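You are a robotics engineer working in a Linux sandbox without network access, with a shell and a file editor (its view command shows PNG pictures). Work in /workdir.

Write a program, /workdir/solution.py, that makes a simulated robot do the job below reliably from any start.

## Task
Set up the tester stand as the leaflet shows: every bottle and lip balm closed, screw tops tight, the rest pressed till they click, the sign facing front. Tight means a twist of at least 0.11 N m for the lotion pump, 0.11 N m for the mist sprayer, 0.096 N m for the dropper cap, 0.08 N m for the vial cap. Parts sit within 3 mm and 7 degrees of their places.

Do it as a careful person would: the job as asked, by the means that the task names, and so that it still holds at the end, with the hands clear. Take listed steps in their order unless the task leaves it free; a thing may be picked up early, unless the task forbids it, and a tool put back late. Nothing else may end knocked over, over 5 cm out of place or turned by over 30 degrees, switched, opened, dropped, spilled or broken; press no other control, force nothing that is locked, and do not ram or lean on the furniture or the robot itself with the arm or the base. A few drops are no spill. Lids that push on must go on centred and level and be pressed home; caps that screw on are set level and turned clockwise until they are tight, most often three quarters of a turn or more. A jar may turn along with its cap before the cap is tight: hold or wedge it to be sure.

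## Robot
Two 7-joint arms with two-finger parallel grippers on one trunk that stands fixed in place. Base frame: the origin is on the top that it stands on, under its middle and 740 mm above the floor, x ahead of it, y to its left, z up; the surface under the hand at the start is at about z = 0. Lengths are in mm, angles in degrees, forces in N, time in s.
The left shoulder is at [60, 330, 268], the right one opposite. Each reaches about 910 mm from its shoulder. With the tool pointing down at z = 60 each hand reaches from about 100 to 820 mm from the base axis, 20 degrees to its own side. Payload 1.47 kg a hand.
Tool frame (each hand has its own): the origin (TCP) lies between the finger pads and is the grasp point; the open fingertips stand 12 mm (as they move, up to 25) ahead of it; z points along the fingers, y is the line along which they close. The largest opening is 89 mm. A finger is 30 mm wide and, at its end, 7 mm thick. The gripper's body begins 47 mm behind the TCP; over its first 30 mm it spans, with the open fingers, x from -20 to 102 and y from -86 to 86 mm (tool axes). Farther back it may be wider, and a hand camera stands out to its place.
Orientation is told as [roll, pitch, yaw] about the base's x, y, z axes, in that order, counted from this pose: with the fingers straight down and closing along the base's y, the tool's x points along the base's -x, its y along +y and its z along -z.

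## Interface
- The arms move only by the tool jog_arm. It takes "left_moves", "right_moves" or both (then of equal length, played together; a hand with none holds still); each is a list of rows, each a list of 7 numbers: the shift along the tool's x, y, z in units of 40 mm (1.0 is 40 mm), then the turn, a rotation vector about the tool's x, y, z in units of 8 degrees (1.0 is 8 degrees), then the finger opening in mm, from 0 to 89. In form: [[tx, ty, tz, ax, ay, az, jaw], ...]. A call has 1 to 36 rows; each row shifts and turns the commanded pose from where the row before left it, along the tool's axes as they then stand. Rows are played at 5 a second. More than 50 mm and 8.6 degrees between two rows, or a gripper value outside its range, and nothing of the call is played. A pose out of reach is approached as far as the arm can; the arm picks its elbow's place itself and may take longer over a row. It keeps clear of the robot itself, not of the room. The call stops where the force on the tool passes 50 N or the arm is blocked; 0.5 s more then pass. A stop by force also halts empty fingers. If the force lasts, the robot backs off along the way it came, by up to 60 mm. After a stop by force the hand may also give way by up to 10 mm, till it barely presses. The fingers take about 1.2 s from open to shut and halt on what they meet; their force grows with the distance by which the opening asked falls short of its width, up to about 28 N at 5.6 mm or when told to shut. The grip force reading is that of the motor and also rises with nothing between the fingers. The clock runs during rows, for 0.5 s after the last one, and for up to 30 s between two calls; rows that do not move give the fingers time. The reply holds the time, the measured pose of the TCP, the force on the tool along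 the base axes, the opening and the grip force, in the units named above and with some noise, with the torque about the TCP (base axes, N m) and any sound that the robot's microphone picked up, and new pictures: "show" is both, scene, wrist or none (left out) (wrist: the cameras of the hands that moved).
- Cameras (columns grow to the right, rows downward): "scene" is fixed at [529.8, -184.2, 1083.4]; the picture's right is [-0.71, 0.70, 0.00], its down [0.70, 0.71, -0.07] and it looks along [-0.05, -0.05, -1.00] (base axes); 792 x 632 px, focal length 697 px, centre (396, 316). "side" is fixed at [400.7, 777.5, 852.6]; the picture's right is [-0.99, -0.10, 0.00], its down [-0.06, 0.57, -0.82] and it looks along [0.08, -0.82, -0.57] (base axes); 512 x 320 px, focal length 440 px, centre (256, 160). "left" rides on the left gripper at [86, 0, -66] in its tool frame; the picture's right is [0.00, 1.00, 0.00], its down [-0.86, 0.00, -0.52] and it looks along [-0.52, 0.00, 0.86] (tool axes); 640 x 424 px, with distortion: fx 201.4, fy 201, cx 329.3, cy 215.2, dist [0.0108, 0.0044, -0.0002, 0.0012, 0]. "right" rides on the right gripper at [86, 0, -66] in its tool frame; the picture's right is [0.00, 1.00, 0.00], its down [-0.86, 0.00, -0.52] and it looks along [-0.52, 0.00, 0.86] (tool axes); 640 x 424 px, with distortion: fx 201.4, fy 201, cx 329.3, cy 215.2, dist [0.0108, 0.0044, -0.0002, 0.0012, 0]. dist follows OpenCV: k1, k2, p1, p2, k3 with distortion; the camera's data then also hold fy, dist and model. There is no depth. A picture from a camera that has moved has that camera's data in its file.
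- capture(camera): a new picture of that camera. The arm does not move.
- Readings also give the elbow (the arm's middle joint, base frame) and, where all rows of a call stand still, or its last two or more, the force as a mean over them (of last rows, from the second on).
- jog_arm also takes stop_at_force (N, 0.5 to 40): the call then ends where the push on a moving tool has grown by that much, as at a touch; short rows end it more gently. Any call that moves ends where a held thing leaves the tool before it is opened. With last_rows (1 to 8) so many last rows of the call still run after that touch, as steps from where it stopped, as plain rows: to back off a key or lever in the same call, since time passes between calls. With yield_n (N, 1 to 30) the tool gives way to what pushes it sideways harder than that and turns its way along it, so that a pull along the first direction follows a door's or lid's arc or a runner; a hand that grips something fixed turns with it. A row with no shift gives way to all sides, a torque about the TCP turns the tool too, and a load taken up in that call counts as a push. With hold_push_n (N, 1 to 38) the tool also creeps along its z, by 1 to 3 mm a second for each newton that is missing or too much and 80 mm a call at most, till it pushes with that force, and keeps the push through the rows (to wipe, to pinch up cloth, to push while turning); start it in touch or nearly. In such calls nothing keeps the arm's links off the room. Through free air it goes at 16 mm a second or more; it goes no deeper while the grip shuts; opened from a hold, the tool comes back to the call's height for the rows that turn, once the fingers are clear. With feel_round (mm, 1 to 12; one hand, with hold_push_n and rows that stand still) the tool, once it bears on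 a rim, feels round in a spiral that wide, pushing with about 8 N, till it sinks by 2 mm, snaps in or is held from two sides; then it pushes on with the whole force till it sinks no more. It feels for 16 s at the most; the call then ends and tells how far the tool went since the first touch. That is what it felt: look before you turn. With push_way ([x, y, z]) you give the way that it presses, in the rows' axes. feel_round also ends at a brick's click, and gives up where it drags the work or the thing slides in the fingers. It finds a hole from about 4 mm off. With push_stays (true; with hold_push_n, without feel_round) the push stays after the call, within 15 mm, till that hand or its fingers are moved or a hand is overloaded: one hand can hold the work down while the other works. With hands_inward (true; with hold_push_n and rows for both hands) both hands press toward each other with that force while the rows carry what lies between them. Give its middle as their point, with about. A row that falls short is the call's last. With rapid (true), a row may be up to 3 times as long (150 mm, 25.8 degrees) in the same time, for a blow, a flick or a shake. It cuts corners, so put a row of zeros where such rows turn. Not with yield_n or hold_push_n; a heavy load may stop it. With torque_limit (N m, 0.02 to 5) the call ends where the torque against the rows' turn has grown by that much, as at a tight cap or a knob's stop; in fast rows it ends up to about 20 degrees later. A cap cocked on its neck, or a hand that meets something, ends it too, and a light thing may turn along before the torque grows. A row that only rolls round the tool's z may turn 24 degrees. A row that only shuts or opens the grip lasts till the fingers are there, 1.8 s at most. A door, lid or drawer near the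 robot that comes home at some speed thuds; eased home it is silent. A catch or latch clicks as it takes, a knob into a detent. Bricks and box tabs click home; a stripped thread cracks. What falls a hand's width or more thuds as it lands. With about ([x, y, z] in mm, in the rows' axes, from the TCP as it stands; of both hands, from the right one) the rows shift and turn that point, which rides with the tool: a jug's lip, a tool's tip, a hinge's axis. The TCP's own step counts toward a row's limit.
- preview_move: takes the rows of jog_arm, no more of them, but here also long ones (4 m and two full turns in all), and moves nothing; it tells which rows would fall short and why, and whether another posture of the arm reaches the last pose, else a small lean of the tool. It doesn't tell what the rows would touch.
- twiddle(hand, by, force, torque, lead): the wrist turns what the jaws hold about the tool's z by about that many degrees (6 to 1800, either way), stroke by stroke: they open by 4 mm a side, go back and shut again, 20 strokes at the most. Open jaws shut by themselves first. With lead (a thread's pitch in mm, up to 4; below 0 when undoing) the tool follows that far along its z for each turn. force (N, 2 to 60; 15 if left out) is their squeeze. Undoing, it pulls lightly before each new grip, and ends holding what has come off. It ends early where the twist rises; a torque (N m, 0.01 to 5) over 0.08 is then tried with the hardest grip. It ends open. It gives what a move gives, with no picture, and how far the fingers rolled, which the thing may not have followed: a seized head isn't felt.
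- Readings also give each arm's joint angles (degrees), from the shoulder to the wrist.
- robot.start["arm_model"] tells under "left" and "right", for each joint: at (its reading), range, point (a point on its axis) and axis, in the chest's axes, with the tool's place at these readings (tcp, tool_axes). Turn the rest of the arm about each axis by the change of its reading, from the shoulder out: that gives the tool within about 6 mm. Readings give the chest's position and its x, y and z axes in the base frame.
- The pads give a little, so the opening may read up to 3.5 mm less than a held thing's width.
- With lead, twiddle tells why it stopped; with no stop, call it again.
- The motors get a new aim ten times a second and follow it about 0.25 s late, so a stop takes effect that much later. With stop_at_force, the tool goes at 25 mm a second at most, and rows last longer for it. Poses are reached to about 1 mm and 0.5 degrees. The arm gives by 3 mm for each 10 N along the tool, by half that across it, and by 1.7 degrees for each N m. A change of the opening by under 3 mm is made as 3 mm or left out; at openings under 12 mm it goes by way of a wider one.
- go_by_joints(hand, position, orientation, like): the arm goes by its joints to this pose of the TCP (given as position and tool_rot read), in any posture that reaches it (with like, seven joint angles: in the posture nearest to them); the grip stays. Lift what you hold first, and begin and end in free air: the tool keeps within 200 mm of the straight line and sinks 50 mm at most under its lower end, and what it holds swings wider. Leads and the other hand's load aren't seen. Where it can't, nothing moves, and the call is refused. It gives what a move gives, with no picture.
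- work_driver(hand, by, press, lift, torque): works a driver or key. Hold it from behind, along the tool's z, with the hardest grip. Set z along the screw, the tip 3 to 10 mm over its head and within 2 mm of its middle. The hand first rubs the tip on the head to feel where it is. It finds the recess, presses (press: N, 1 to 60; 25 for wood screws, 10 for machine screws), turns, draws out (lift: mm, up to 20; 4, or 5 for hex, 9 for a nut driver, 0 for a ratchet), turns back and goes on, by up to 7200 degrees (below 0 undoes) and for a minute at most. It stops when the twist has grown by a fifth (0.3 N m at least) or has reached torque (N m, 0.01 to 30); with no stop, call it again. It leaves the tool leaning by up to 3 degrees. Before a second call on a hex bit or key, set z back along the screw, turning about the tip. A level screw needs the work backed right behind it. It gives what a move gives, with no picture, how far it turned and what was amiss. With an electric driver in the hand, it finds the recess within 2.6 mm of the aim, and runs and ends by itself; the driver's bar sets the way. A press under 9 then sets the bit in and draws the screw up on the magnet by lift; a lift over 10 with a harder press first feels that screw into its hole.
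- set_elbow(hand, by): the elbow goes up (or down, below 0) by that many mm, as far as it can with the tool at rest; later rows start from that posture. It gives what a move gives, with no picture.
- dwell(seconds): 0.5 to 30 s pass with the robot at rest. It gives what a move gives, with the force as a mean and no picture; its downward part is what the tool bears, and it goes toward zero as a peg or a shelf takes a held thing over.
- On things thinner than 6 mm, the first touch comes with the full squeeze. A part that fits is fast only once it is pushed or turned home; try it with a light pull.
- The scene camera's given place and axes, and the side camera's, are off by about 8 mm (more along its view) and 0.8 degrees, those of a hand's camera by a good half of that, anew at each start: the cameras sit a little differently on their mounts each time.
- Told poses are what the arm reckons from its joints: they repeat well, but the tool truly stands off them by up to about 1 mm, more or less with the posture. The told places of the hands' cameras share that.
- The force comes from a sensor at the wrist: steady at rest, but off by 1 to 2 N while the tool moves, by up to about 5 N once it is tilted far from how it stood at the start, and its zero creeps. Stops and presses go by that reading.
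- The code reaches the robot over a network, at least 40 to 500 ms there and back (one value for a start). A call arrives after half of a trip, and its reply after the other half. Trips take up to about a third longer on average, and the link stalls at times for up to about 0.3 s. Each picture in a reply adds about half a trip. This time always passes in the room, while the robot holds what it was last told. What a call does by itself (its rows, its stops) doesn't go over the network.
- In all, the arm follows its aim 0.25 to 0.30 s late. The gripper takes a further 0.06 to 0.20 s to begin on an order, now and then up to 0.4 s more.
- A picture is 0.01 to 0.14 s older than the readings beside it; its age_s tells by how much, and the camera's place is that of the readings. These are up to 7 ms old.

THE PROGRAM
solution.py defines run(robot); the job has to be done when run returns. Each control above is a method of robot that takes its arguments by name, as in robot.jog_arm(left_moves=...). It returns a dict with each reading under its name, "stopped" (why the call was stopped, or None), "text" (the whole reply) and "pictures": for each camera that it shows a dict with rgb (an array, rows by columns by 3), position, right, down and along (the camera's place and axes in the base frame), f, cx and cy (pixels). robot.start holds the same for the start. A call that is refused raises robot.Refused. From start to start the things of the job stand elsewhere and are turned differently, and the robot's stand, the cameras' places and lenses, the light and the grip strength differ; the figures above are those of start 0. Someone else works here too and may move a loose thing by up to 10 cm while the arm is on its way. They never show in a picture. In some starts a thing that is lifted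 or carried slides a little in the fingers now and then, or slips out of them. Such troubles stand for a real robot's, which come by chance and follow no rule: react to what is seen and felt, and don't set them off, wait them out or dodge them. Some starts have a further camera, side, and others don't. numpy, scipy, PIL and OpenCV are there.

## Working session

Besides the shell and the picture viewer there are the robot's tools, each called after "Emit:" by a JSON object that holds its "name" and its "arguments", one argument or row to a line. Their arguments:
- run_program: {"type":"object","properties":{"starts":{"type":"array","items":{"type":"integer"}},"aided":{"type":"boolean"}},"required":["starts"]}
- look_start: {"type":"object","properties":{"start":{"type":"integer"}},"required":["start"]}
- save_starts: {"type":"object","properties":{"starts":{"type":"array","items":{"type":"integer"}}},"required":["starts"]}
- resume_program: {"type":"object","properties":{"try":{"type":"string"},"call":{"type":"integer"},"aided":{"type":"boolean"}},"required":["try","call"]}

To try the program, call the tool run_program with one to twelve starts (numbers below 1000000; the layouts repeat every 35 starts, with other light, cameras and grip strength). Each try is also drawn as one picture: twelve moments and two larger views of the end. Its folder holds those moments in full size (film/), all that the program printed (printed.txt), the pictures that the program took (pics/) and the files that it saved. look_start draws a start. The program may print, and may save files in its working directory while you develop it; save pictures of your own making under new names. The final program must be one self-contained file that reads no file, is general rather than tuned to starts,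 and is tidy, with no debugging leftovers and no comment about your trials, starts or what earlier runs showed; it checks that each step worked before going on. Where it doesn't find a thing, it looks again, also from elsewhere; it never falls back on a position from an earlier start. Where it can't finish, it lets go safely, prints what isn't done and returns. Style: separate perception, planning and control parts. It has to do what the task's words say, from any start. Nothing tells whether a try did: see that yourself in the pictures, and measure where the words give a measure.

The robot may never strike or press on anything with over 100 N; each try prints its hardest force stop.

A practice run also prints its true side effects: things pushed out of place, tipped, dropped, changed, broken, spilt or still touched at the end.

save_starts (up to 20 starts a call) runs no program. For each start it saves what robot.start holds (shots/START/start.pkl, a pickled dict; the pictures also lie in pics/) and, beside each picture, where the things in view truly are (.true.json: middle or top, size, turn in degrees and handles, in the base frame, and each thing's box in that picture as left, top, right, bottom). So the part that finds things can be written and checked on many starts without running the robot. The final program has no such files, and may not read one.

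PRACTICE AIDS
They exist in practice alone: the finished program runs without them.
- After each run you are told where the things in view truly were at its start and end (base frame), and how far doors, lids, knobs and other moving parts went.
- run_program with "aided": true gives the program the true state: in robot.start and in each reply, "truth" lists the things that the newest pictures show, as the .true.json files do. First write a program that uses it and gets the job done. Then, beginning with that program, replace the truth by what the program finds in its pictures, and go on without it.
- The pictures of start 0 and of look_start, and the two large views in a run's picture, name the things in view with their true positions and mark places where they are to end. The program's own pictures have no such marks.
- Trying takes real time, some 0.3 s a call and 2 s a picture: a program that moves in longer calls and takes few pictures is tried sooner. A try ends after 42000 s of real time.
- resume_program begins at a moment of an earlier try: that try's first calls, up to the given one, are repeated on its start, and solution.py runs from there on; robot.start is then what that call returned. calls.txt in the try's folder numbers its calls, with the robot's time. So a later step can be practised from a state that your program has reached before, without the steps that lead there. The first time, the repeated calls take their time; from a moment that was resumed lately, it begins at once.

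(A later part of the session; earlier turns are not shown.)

```bash
cd /workdir/dev; wc -l src/*.py; cat src/a_geometry.py src/b_robot.py
```

```text
   169 src/a_geometry.py
   125 src/b_robot.py
   154 src/c_things.py
    77 src/d2_parts.py
   355 src/d3_search.py
   121 src/d4_judge.py
   359 src/d_vision.py
   528 src/e_planning.py
   206 src/f_control.py
   124 src/g_scout.py
   246 src/h_skills.py
   101 src/i_job.py
  2565 total
# NOTES (keep up to date; context gets compacted)
## Task facts
Leaflet steps (keep order): 1 stand (already there) 2 bottles into upper holes (lotion,mist,serum,vial from -u to +u) 3 pump/sprayer/dropper (screw), roller (press)
4 wide cover(lotion), slim cover(mist), vial cap(screw) 5 tubes pink,yellow,green,purple 6 balm caps (same colours) 7 sign in slot. No labels in leaflet -> yaw free.
Stand frame S: origin stand centre on table, u = base yaw 135, v = back (base 225). start0 origin (515.55,-332.75); starts 1,14,25,31: (480.4,-296.9).
Stand u+-130, v -75..75, step at v=-15, z 30 / 50; upper holes v=16.4 u=-92,-24,40,98 r=21,18,15,11.3 floor z=34; lower holes v=-43.6 u=+-30,+-90 r 9.3; slot v 56.8..64.2 u+-86
Mat u+-360, v -180..140, z=8 (things on it wake and roll slowly once anything on it is touched). Sign starts at v=120 (170x4x110, z 8..118). Table: v>-228,u>-505. Wall v~565, cork board ~535 (elbow hit it at v=482!).
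Posts (u,v,top): A(173,87,~102) B(252,90, holds sprayer) C(318,90,66) D(295,21.5,20); rings r~12.5 h~16 at u=-185.5,-245.5 v=-55.5; u=-186,-246,-306 v=11.4
Truth list lacks balm caps; its yaw is useless for lying things. Lying at start: pump,dropper,roller,vial cap,slim cover nearly always; wide cover, serum, vial, tubes sometimes.
## Robot
xArm7; j7 dead zone when camera side points to own shoulder. jog = min-norm IK (predictable), go_by_joints = linear in joints. tip(w)=sqrt(3025-(w/2-9)^2)-30.
TR(yaw,tilt): tilt>0 camera side up; camera side dir = yaw+180. Camera looks straight down at tilt 31. Table-level tilt range about -40..65.
Hand cam mount error up to 9 mm along view, f 0.5%, centre 1-2 px: calibrate on the stand edges (0.2 px).
Exploration helpers: dev/xk.py, dev/xv.py (not for the final file). Write logs to a file (printed tail costs tokens). Each run reply costs ~1.3k tokens per start.
"""Sets up the tester stand with a two-armed robot.

The file has five parts: models (geometry, robot, things), perception, planning, control and the job itself.
Lengths are in mm, angles in degrees, poses are 4 x 4 matrices in the robot's base frame.
"""
from copy import copy
from dataclasses import dataclass, field, replace
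from functools import cached_property, lru_cache

import cv2
import numpy as np
from scipy.optimize import linear_sum_assignment
from scipy.spatial.transform import Rotation

# ======================================================================================================================
# MODELS: geometry
# ======================================================================================================================

UP = np.array([0.0, 0.0, 1.0])


class Trouble(Exception):
    """A step did not work out; the message says what was found."""


def unit(v):
    v = np.asarray(v, float)
    return v / np.maximum(np.linalg.norm(v, axis=-1, keepdims=True), 1e-9)


def turn(axis, degrees):
    """Rotation matrices about the x (0), y (1) or z (2) axis."""
    angle = np.radians(degrees)
    i, j = (axis + 1) % 3, (axis + 2) % 3
    m = np.zeros(np.shape(angle) + (3, 3))
    m[..., axis, axis] = 1
    m[..., i, i] = m[..., j, j] = np.cos(angle)
    m[..., j, i] = np.sin(angle)
    m[..., i, j] = -m[..., j, i]
    return m


def make_pose(axes, origin):
    axes, origin = np.asarray(axes, float), np.asarray(origin, float)
    pose = np.zeros(np.broadcast_shapes(axes.shape[:-2], origin.shape[:-1]) + (4, 4))
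    pose[..., :3, :3], pose[..., :3, 3], pose[..., 3, 3] = axes, origin, 1
    return pose


def shifted(pose, shift):
    return make_pose(pose[..., :3, :3], pose[..., :3, 3] + shift)


def carry(pose, points):
    """Points given in a pose's own frame, in the frame that the pose is given in."""
    points = np.asarray(points, pose.dtype)
    if points.ndim == 1:
        return pose[..., :3, :3] @ points + pose[..., :3, 3]
    return points @ pose[..., :3, :3].swapaxes(-1, -2) + pose[..., None, :3, 3]


def azimuth(v):
    return np.degrees(np.arctan2(v[..., 1], v[..., 0]))


def angle_between(a, b):
    return np.degrees(np.arccos(np.clip(np.sum(unit(a) * unit(b), -1), -1, 1)))


def wrap(degrees):
    return (degrees + 180) % 360 - 180


def direction(heading, elevation=0.0):
    h, e = np.radians(heading), np.radians(elevation)
    return np.stack(np.broadcast_arrays(np.cos(h) * np.cos(e), np.sin(h) * np.cos(e), np.sin(e)), -1)


def upright(origin, heading=0.0):
    return make_pose(turn(2, heading), origin)


def along(origin, axis):
    """The pose at origin whose z is the given axis and whose y is level."""
    return make_pose(turn(2, azimuth(axis)) @ turn(1, angle_between(axis, UP)), origin)


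def tool_axes(heading, tilt):
    """Tool axes with level jaws: the camera's side faces heading and is raised by tilt from the pose straight down."""
    return turn(2, heading) @ np.diag([1.0, -1.0, -1.0]) @ turn(1, tilt)


def roll_pitch_yaw(axes):
    """The turns about the fixed x, y and z axes, in that order, that give these axes."""
    yaw = azimuth(axes[:, 0])
    rest = turn(2, -yaw) @ axes
    return np.array([np.degrees(np.arctan2(-rest[1, 2], rest[1, 1])), -azimuth(rest[::2, 0]), yaw])


def between(start, end, count):
    """Count evenly spaced poses on the straight way after start, the last one being end."""
    share = np.arange(1, count + 1)[:, None] / count
    swing = Rotation.from_matrix(start[:3, :3].T @ end[:3, :3]).as_rotvec()
    axes = start[:3, :3] @ Rotation.from_rotvec(share * swing).as_matrix()
    return make_pose(axes, start[:3, 3] + share * (end[:3, 3] - start[:3, 3]))


def apart(a, b):
    """Distance and angle between two poses."""
    swing = Rotation.from_matrix(a[:3, :3].T @ b[:3, :3]).magnitude()
    return np.linalg.norm(a[:3, 3] - b[:3, 3]), np.degrees(swing)


def steps(low, high, spacing):
    return np.linspace(low, high, int(np.ceil(abs(high - low) / spacing)) + 1)


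def block(near, far, spacing):
    """Points on the surface of a block between two level rectangles, each (x0, x1, y0, y1, z)."""
    near, far = np.array(near, float), np.array(far, float)
    size = [max(r[1] - r[0] for r in (near, far)), max(r[3] - r[2] for r in (near, far)), np.abs(far - near).max()]
    a, b, c = np.meshgrid(*[steps(0, 1, spacing / max(s, 1e-6)) for s in size], indexing="ij")
    skin = (a % 1 == 0) | (b % 1 == 0) | (c % 1 == 0)
    a, b, r = a[skin], b[skin], near + c[skin, None] * (far - near)
    return np.c_[r[:, 0] + a * (r[:, 1] - r[:, 0]), r[:, 2] + b * (r[:, 3] - r[:, 2]), r[:, 4]]


def box(x0, x1, y0, y1, z0, z1, spacing):
    return block((x0, x1, y0, y1, z0), (x0, x1, y0, y1, z1), spacing)


def sheet(x0, x1, y0, y1, z, spacing):
    x, y = np.meshgrid(steps(x0, x1, spacing), steps(y0, y1, spacing))
    return np.c_[x.ravel(), y.ravel(), np.full(x.size, z)]


def ring(radius, z, count):
    return direction(np.arange(count) * 360 / count) * radius + UP * z


def lathe(profile, spacing):
    """Points on the closed surface that a profile of (z, radius) sweeps about z."""
    corners = np.array([(profile[0][0], 0), *profile, (profile[-1][0], 0)], float)
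    rings = [ring(r, z, int(2 * np.pi * r / spacing) + 1)
             for a, b in zip(corners, corners[1:])
             for z, r in np.linspace(a, b, int(np.linalg.norm(b - a) / spacing) + 1, endpoint=False)]
    return np.vstack(rings)


def beyond(values, low, high):
    """How far values lie outside a range."""
    return np.maximum(np.maximum(low - values, values - high), 0)


def outside(points, rectangle):
    """How far points lie outside a level rectangle (x0, x1, y0, y1); below zero inside it."""
    x, y, (x0, x1, y0, y1) = points[..., 0], points[..., 1], rectangle
    return np.maximum(np.maximum(x0 - x, x - x1), np.maximum(y0 - y, y - y1))


def nearest(a, b):
    """The least distance between two sets of points, for batches of such sets."""
    squares = np.sum(a ** 2, -1)[..., None] + np.sum(b ** 2, -1)[..., None, :] - 2 * a @ b.swapaxes(-1, -2)
    return np.sqrt(np.maximum(squares.min((-1, -2)), 0))


def gap_to_segment(points, a, b):
    share = np.clip(np.sum((points - a) * (b - a), -1) / np.sum((b - a) ** 2, -1), 0, 1)
    return np.linalg.norm(points - a - share[..., None] * (b - a), axis=-1)
from a_geometry import *
# ======================================================================================================================
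# MODELS: the robot
# ======================================================================================================================

PAD_HALF_WIDTH, PAD_LENGTH, PAD_CORNER = 16.0, 42.0, 3.0
WIDEST = 89.0
SHOULDER = np.array([60.0, 330.0, 268.0])
TRUNK = ((95.0, 200.0), (50.0, 2000.0))           # radius and top of its foot and of its pole
CAMERA_PLACE = np.array([86.0, 0.0, -66.0])
CAMERA_TILT = 31.0                               # tool tilt at which the hand's camera looks straight down


def fingertip(opening):
    """How far the fingertips stand ahead of the TCP."""
    return np.sqrt(55.0 ** 2 - (opening / 2 - 9) ** 2) - 30


@lru_cache(maxsize=None)
def hand_points(opening):
    """Points on the fingers, and on the rest of the hand, in the tool frame."""
    tip, inner = fingertip(opening), opening / 2
    root, knuckle_y, knuckle_z = tip - PAD_LENGTH, 53 + 0.42 * opening, tip - 68 - 0.15 * opening
    edge, flat = PAD_HALF_WIDTH, PAD_HALF_WIDTH - PAD_CORNER
    finger = np.vstack([box(-edge, edge, inner, inner + 7, root, tip - PAD_CORNER, 7),
                        sheet(-flat, flat, inner, inner + 7, tip, 4),
                        box(-8, 8, inner + 7, inner + 13, root, tip - 8, 7)])
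    link = np.vstack([block((-14, 14, inner + 1, inner + 14, root), (-14, 14, 30, knuckle_y - 9, knuckle_z + 9), 10),
                      block((-8, 8, 45, knuckle_y, knuckle_z), (-8, 8, 45, 53, knuckle_z - 25), 10)])
    body = np.vstack([block((-21, 21, -50, 50, -47), (-38, 38, -53, 53, -135), 14),
                      box(-58, -30, -18, 18, -128, -79, 12),
                      block((93, 97, -21, 21, -61), (75, 117, -21, 21, -92), 10),
                      box(75, 80, -21, 21, -80, -72, 10),
                      block((80, 90, -10, 10, -90), (36, 46, -10, 10, -120), 14),
                      lathe([(-200, 46), (-135, 46)], 20)])
    return np.vstack([finger, finger * [1, -1, 1]]), np.vstack([link, link * [1, -1, 1], body])


class Arm:
    """Kinematics of one arm. Joint angles may come in batches."""

    LOW = np.array([-175.0, -116, -175, -3, -175, -95, -175])
    HIGH = np.array([175.0, 118, 175, 181, 175, 178, 175])
    UPPER, FORE, HAND = np.array([[52.5, 0, 293], [-77.5, 0, 342.5], [-76, 0, 247]])
    FLIP = np.diag([-1.0, -1.0, 1.0])
    ELBOW_BALL, WRIST_BALL, HAND_BALL = 6, 16, 20                  # where these begin in the string of balls

    def __init__(self, side):
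        self.side = side
        self.sign = 1 if side == "right" else -1
        self.shoulder = SHOULDER * [1, -self.sign, 1]
        self.refused = []                        # postures that the robot would not go to

    def chain(self, joints):
        """Axes of the seven links, then the places of elbow, wrist and TCP."""
        links = []
        for i in range(7):
            step = turn(1, joints[..., i]) if i % 2 else turn(2, self.sign * joints[..., i])
            links.append(links[-1] @ step if links else step)
        elbow = self.shoulder + links[2] @ self.UPPER
        wrist = elbow + links[3] @ self.FORE
        return links, elbow, wrist, wrist + links[5] @ self.HAND

    def tool(self, joints):
        links, _, _, tcp = self.chain(joints)
        return make_pose(links[6] @ self.FLIP, tcp)

    def balls(self, joints):
        """Centres of a string of balls, each about 46 mm in radius, that fill the arm from shoulder to fingers."""
        links, elbow, wrist, tcp = self.chain(joints)
        return np.concatenate([carry(make_pose(axes, origin), centres) for axes, origin, centres in (
            (links[1], self.shoulder, [(0, 0, 0), (0, 80, 0), (0, 80, 70), (0, 75, 135), (0, 0, 150), (0, 0, 225)]),
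            (links[3], elbow, [(0, 25, 0), (0, -30, 0), (0, -85, 0), (-40, -80, 48), (-77, -70, 95), (-77, 0, 95),
                               (-77, 0, 155), (-77, 0, 210)]),
            (links[4], wrist, [(0, -45, -95), (0, -45, -45), (0, -40, 0), (0, 25, 0)]),
            (links[6] @ self.FLIP, tcp, [(0, 0, -250), (0, 0, -190), (0, 0, -130), (75, 0, -80), (0, 0, -70),
                                         (0, 0, -20)]))], -2)

    def slack(self, joints):
        """Degrees left to the nearest joint limit."""
        return np.minimum(joints - self.LOW, self.HIGH - joints).min(-1)

    def postures(self, pose):
        """Joint angles that reach a pose, sampled over the arm's free motion."""
        last = np.repeat(np.arange(-172.0, 173.0, 4.0), 2)
        link6 = pose[:3, :3] @ self.FLIP @ turn(2, -self.sign * last)
        reach = pose[:3, 3] - link6 @ self.HAND - self.shoulder
        upper, fore = np.linalg.norm(self.UPPER), np.linalg.norm(self.FORE)
        with np.errstate(invalid="ignore"):
            bend = np.degrees(np.arccos((np.sum(reach ** 2, 1) - upper ** 2 - fore ** 2) / (2 * upper * fore)))
            fourth = bend + angle_between(self.UPPER, self.FORE)
            in4 = turn(1, -fourth) @ self.UPPER + self.FORE
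            in6 = np.einsum("nij,ni->nj", link6, reach)
            spread = np.degrees(np.arccos(in4[:, 2] / np.hypot(in6[:, 0], in6[:, 2])))
        sixth = np.degrees(np.arctan2(-in6[:, 0], in6[:, 2])) + spread * np.resize([1, -1], len(last))
        fifth = azimuth(in4) - azimuth(np.einsum("nij,nj->ni", turn(1, sixth), in6))
        link3 = link6 @ turn(1, -sixth) @ turn(2, -fifth) @ turn(1, -fourth)
        first, second = azimuth(link3[:, :, 2]), angle_between(link3[:, :, 2], UP)
        third = azimuth(link3[:, 2] * [-1, 1, 1])
        joints = np.vstack([np.c_[self.sign * (first + flip), second * side, self.sign * (third + flip), fourth,
                                  self.sign * fifth, sixth, last] for flip, side in ((0, 1), (180, -1))])
        joints = wrap(joints[np.isfinite(joints).all(1)])
        return joints[self.slack(joints) > 0]

    def follow(self, joints, poses):
        """Joint angles along a run of poses, moving the joints as little as possible, as jogging does.

        Returns them for a batch of starting postures (postures x poses x 7), and which of these kept to the way.
        """
        track, kept = [], np.ones(len(joints), bool)
        for pose in poses:
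            for _ in range(3):
                links, elbow, wrist, tcp = self.chain(joints)
                axes = np.stack([m[..., 1] if i % 2 else self.sign * m[..., 2] for i, m in enumerate(links)], 1)
                pivots = np.stack(np.broadcast_arrays(*[self.shoulder] * 3, elbow, wrist, wrist, tcp), 1)
                jacobian = np.concatenate([np.cross(axes, tcp[:, None] - pivots) / 300, axes], 2).swapaxes(1, 2)
                swing = np.cross(links[6] @ self.FLIP, pose[:3, :3], axis=-2).sum(-1) / 2
                error = np.c_[(pose[:3, 3] - tcp) / 300, swing]
                pull = np.linalg.solve(jacobian @ jacobian.swapaxes(1, 2) + 1e-5 * np.eye(6), error[..., None])
                step = np.degrees(jacobian.swapaxes(1, 2) @ pull)[..., 0]
                joints = joints + step
                kept &= np.abs(step).max(1) < 20
            kept &= np.linalg.norm(error, axis=1) < 0.003
            track.append(joints)
        return np.stack(track, 1), kept
```

```bash
cd /workdir/dev; cat src/c_things.py
```

```text
from b_robot import *
# ======================================================================================================================
# MODELS: the things. The stand's frame has its origin on the bench under the stand's middle, x along the rows of holes
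# from the lotion's end, and y towards the back.
# ======================================================================================================================

MAT, MAT_TOP = (-360.0, 360.0, -180.0, 140.0), 8.0
STAND_HALF_LENGTH, STAND_HALF_DEPTH, STAND_STEP, LOW_TOP, HIGH_TOP = 130.0, 75.2, -15.2, 30.0, 50.0
BACK_ROW, FRONT_ROW, SLOT_ROW = 16.4, -43.6, 60.5
SLOT_HALF_LENGTH, SLOT_HALF_WIDTH = 86.0, 3.7
POSTS = [(186, 89.7, 8.2, 5.3, 95), (252, 89.7, 8.2, 5.3, 82), (318.2, 89.7, 8.2, 5.3, 66), (295.2, 21.6, 8.2, 5.3, 20),
         (-185, -55.3, 11.8, 9.1, 16), (-245, -55.3, 11.8, 9.1, 16), (-185, 11.8, 14, 11.2, 16),
         (-245, 11.8, 11.8, 9.1, 16), (-305, 11.8, 11.8, 9.1, 16)]                      # x, y, radius, bore, top
MAT_PRINT = (258.0, 328.0, -175.0, -154.0)
BENCH = (-500.0, 540.0, -222.0, 330.0)           # the part of the bench on which parts are looked for
ROBOT_MAT = (-168.0, 500.0, -305.0, 77.0)        # from the robot's base, along the stand's axes
WALL = 530.0                                     # y of the pin board behind the bench
LEAFLET_WIDTH, LEAFLET_HEIGHT, LEAFLET_SLOPE = 420.0, 297.0, 60.0


@dataclass(frozen=True, eq=False)
class Kind:
    """A part. Its own frame has the origin at its foot and z along its axis."""

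    name: str
    profile: tuple                               # (z, radius) from foot to top
    paints: tuple                                # (z up to which it holds, paint) from foot to top
    band: tuple                                  # the z range that the fingers close on
    reach: float                                 # the lowest z that the fingers may reach while it is set in place
    home: tuple                                  # where its foot belongs, in the stand's frame
    on: str = ""                                 # the part that it closes
    travel: float = 0.0                          # how far it is screwed or pressed down from where it first rests
    twist: float = 0.0                           # N m that make it tight; 0 if it has no thread
    mouth: tuple = ()                            # (z, radius) of its opening
    length: float = 0.0                          # only for the flat sign: its extent along x

    @cached_property
    def height(self):
        return self.profile[-1][0]

    @cached_property
    def middle(self):
        return float(np.mean(self.band))

    @cached_property
    def width(self):
        return 2 * float(np.interp(self.middle, *np.transpose(self.profile)))

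    @cached_property
    def clear(self):
        return self.paints[-1][1] == "clear"

    @cached_property
    def stands(self):
        """Whether it can stand on its foot without a holder."""
        return self.profile[0][1] > 5

    @cached_property
    def rims(self):
        """(z, radius) of the circles at which the profile has a sharp corner."""
        corners = np.array([(self.profile[0][0], 0), *self.profile, (self.height, 0)], float)
        sharp = angle_between(*[np.diff(corners, axis=0)[part] for part in (slice(None, -1), slice(1, None))]) > 50
        return [corner for corner in corners[1:-1][sharp] if corner[1] > 4] + [self.mouth] * bool(self.mouth)

    @lru_cache(maxsize=None)
    def skin(self, spacing):
        if self.length:
            return box(-self.length / 2, self.length / 2, -self.width / 2, self.width / 2, 0, self.height, spacing)
        return lathe(self.profile, spacing)


def bottle(name, paint, radius, shoulder, neck_start, neck, height, bore, across):
    bulge = (0.3 * shoulder + 0.7 * neck_start, 0.75 * radius + 0.25 * neck)
    profile = ((0, radius - 0.6), (4, radius), (shoulder, radius), bulge, (neck_start, neck), (height, neck))
    return Kind(name, profile, ((height, paint),), (shoulder - 22, shoulder), 22, (across, BACK_ROW, 34),
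                mouth=(height, bore))


COLOURS = ("pink", "yellow", "green", "purple")
KINDS = {kind.name: kind for kind in [
    bottle("lotion bottle", "white", 20, 68, 77, 10.5, 90, 8, -92),
    bottle("mist bottle", "teal", 17, 60, 68, 9, 80, 6.5, -24),
    bottle("serum bottle", "amber", 14, 46, 52, 8.5, 64, 5.7, 40),
    bottle("scent vial", "blue", 10.3, 50, 52, 8, 64, 5.5, 98),
    Kind("lotion pump", ((0, 2), (54, 2), (60, 4.5), (69.2, 4.5), (69.2, 13.4), (83.7, 13.4), (83.7, 9.6), (92, 9.6),
                         (92, 3), (94.5, 3), (94.5, 7.2), (107, 7.2)), ((69.1, "white"), (94, "gold"), (107, "white")),
         (70, 84), 67, (-92, BACK_ROW, 42), "lotion bottle", 6.2, 0.11),
    Kind("mist sprayer", ((0, 2), (43, 2), (49, 4), (59.7, 4), (59.7, 11.9), (73.3, 11.9), (73.3, 8.1), (81.5, 8.1),
                          (81.5, 3), (85, 3), (85, 5.9), (96.7, 5.9)), ((59.6, "white"), (96.7, "black")),
         (60, 73), 55, (-24, BACK_ROW, 43.7), "mist bottle", 6.2, 0.11),
    Kind("dropper cap", ((0, 1), (7, 2.7), (45, 2.7), (45, 11.5), (59.5, 11.5), (59.5, 5.6), (66, 5.6), (73, 6.7),
                         (80, 6.7), (84, 3.5)), ((44.9, "clear"), (84, "white")),
         (45, 59.5), 42, (40, BACK_ROW, 41), "serum bottle", 6.2, 0.096),
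    Kind("roller insert", ((0, 5), (8, 5.3), (8, 7.5), (15, 7.5), (17.8, 4.8), (18, 3.8), (21, 1.4)),
         ((18, "white"), (21, "silver")), (8, 15), 7, (98, BACK_ROW, 90), "scent vial", 1.3),
    Kind("wide cover", ((0, 12.3), (25, 12.3), (27, 11.4)), ((27, "clear"),),
         (2, 25), 2, (-92, BACK_ROW, 125.7), "lotion pump", 2.3),
    Kind("slim cover", ((0, 10.8), (25, 10.8), (27, 9.9)), ((27, "clear"),),
         (2, 25), 2, (-24, BACK_ROW, 117), "mist sprayer", 2.3),
    Kind("vial cap", ((0, 10.4), (29, 10.4)), ((29, "silver"),),
         (2, 29), 2, (98, BACK_ROW, 87), "roller insert", 6.2, 0.08, mouth=(0, 8)),
    *[Kind(f"{colour} tube", ((0, 8.4), (47, 8.4), (47, 6.9), (59, 6.9), (60, 6)),
           ((0.5, colour), (7, "white"), (59.1, colour), (60, "white")), (25, 47), 20, (-90 + 60 * i, FRONT_ROW, 16))
      for i, colour in enumerate(COLOURS)],
    *[Kind(f"{colour} cap", ((0, 8.7), (16, 8.7)), ((16, colour),),
           (2, 16), 2, (-90 + 60 * i, FRONT_ROW, 63.3), f"{colour} tube", 2.2, mouth=(0, 7))
      for i, colour in enumerate(COLOURS)],
    Kind("sign", ((0, 2), (110, 2)), ((110, "pink"),), (85, 110), 60, (0, SLOT_ROW, 34), length=170),
]}                                               # in the leaflet's order
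HOLES = {"lotion bottle": 21.0, "mist bottle": 18.0, "serum bottle": 15.0, "scent vial": 11.3,
         **{f"{colour} tube": 9.3 for colour in COLOURS}}                                # radius, by what stands in it


@lru_cache(maxsize=None)
def stack(name, raised=0.0):
    """A part in its place, or raised above it, as one body with all that it sits on. The part's own foot is its origin."""
    kind = KINDS[name]
    if not kind.on:
        return kind
    base = stack(kind.on)
    below = np.array(base.profile) - [kind.home[2] + raised - KINDS[kind.on].home[2], 0]
    skirt = next(i for i, (z, radius) in enumerate(kind.profile) if radius >= np.interp(z + 0.01, *below.T) - 1)
    cut = kind.profile[skirt][0] - 0.01
    profile = [*map(tuple, below[below[:, 0] < cut]), (cut, np.interp(cut, *below.T)), *kind.profile[skirt:]]
    return replace(kind, profile=tuple(profile), mouth=())


@dataclass
class World:
    """What is known: the poses of the stand, the leaflet (the middle of its lower edge) and the parts."""

    stand: np.ndarray
    leaflet: np.ndarray = None
    parts: dict = field(default_factory=dict)
    seated: set = field(default_factory=set)     # the parts that sit in the stand
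    closed: set = field(default_factory=set)     # those of them that are screwed tight or pressed home
    missing: set = field(default_factory=set)    # the parts that were not seen where they were thought to be

    def home(self, name):
        """Where a part belongs: on the part that it closes if that is seated, else by the stand's measures."""
        kind = KINDS[name]
        if kind.on in self.seated:
            return shifted(self.parts[kind.on], UP * (kind.home[2] - KINDS[kind.on].home[2]))
        return self.stand @ upright(kind.home)

    def middle(self, name):
        return carry(self.parts[name], UP * KINDS[name].middle)

    def others(self, *names):
        return [(name, pose) for name, pose in self.parts.items() if name not in names]

    def ground(self, points):
        """Height of the mat or the bench under points."""
        return self.stand[2, 3] + MAT_TOP * (outside(carry(np.linalg.inv(self.stand), points), MAT) < 0)
```

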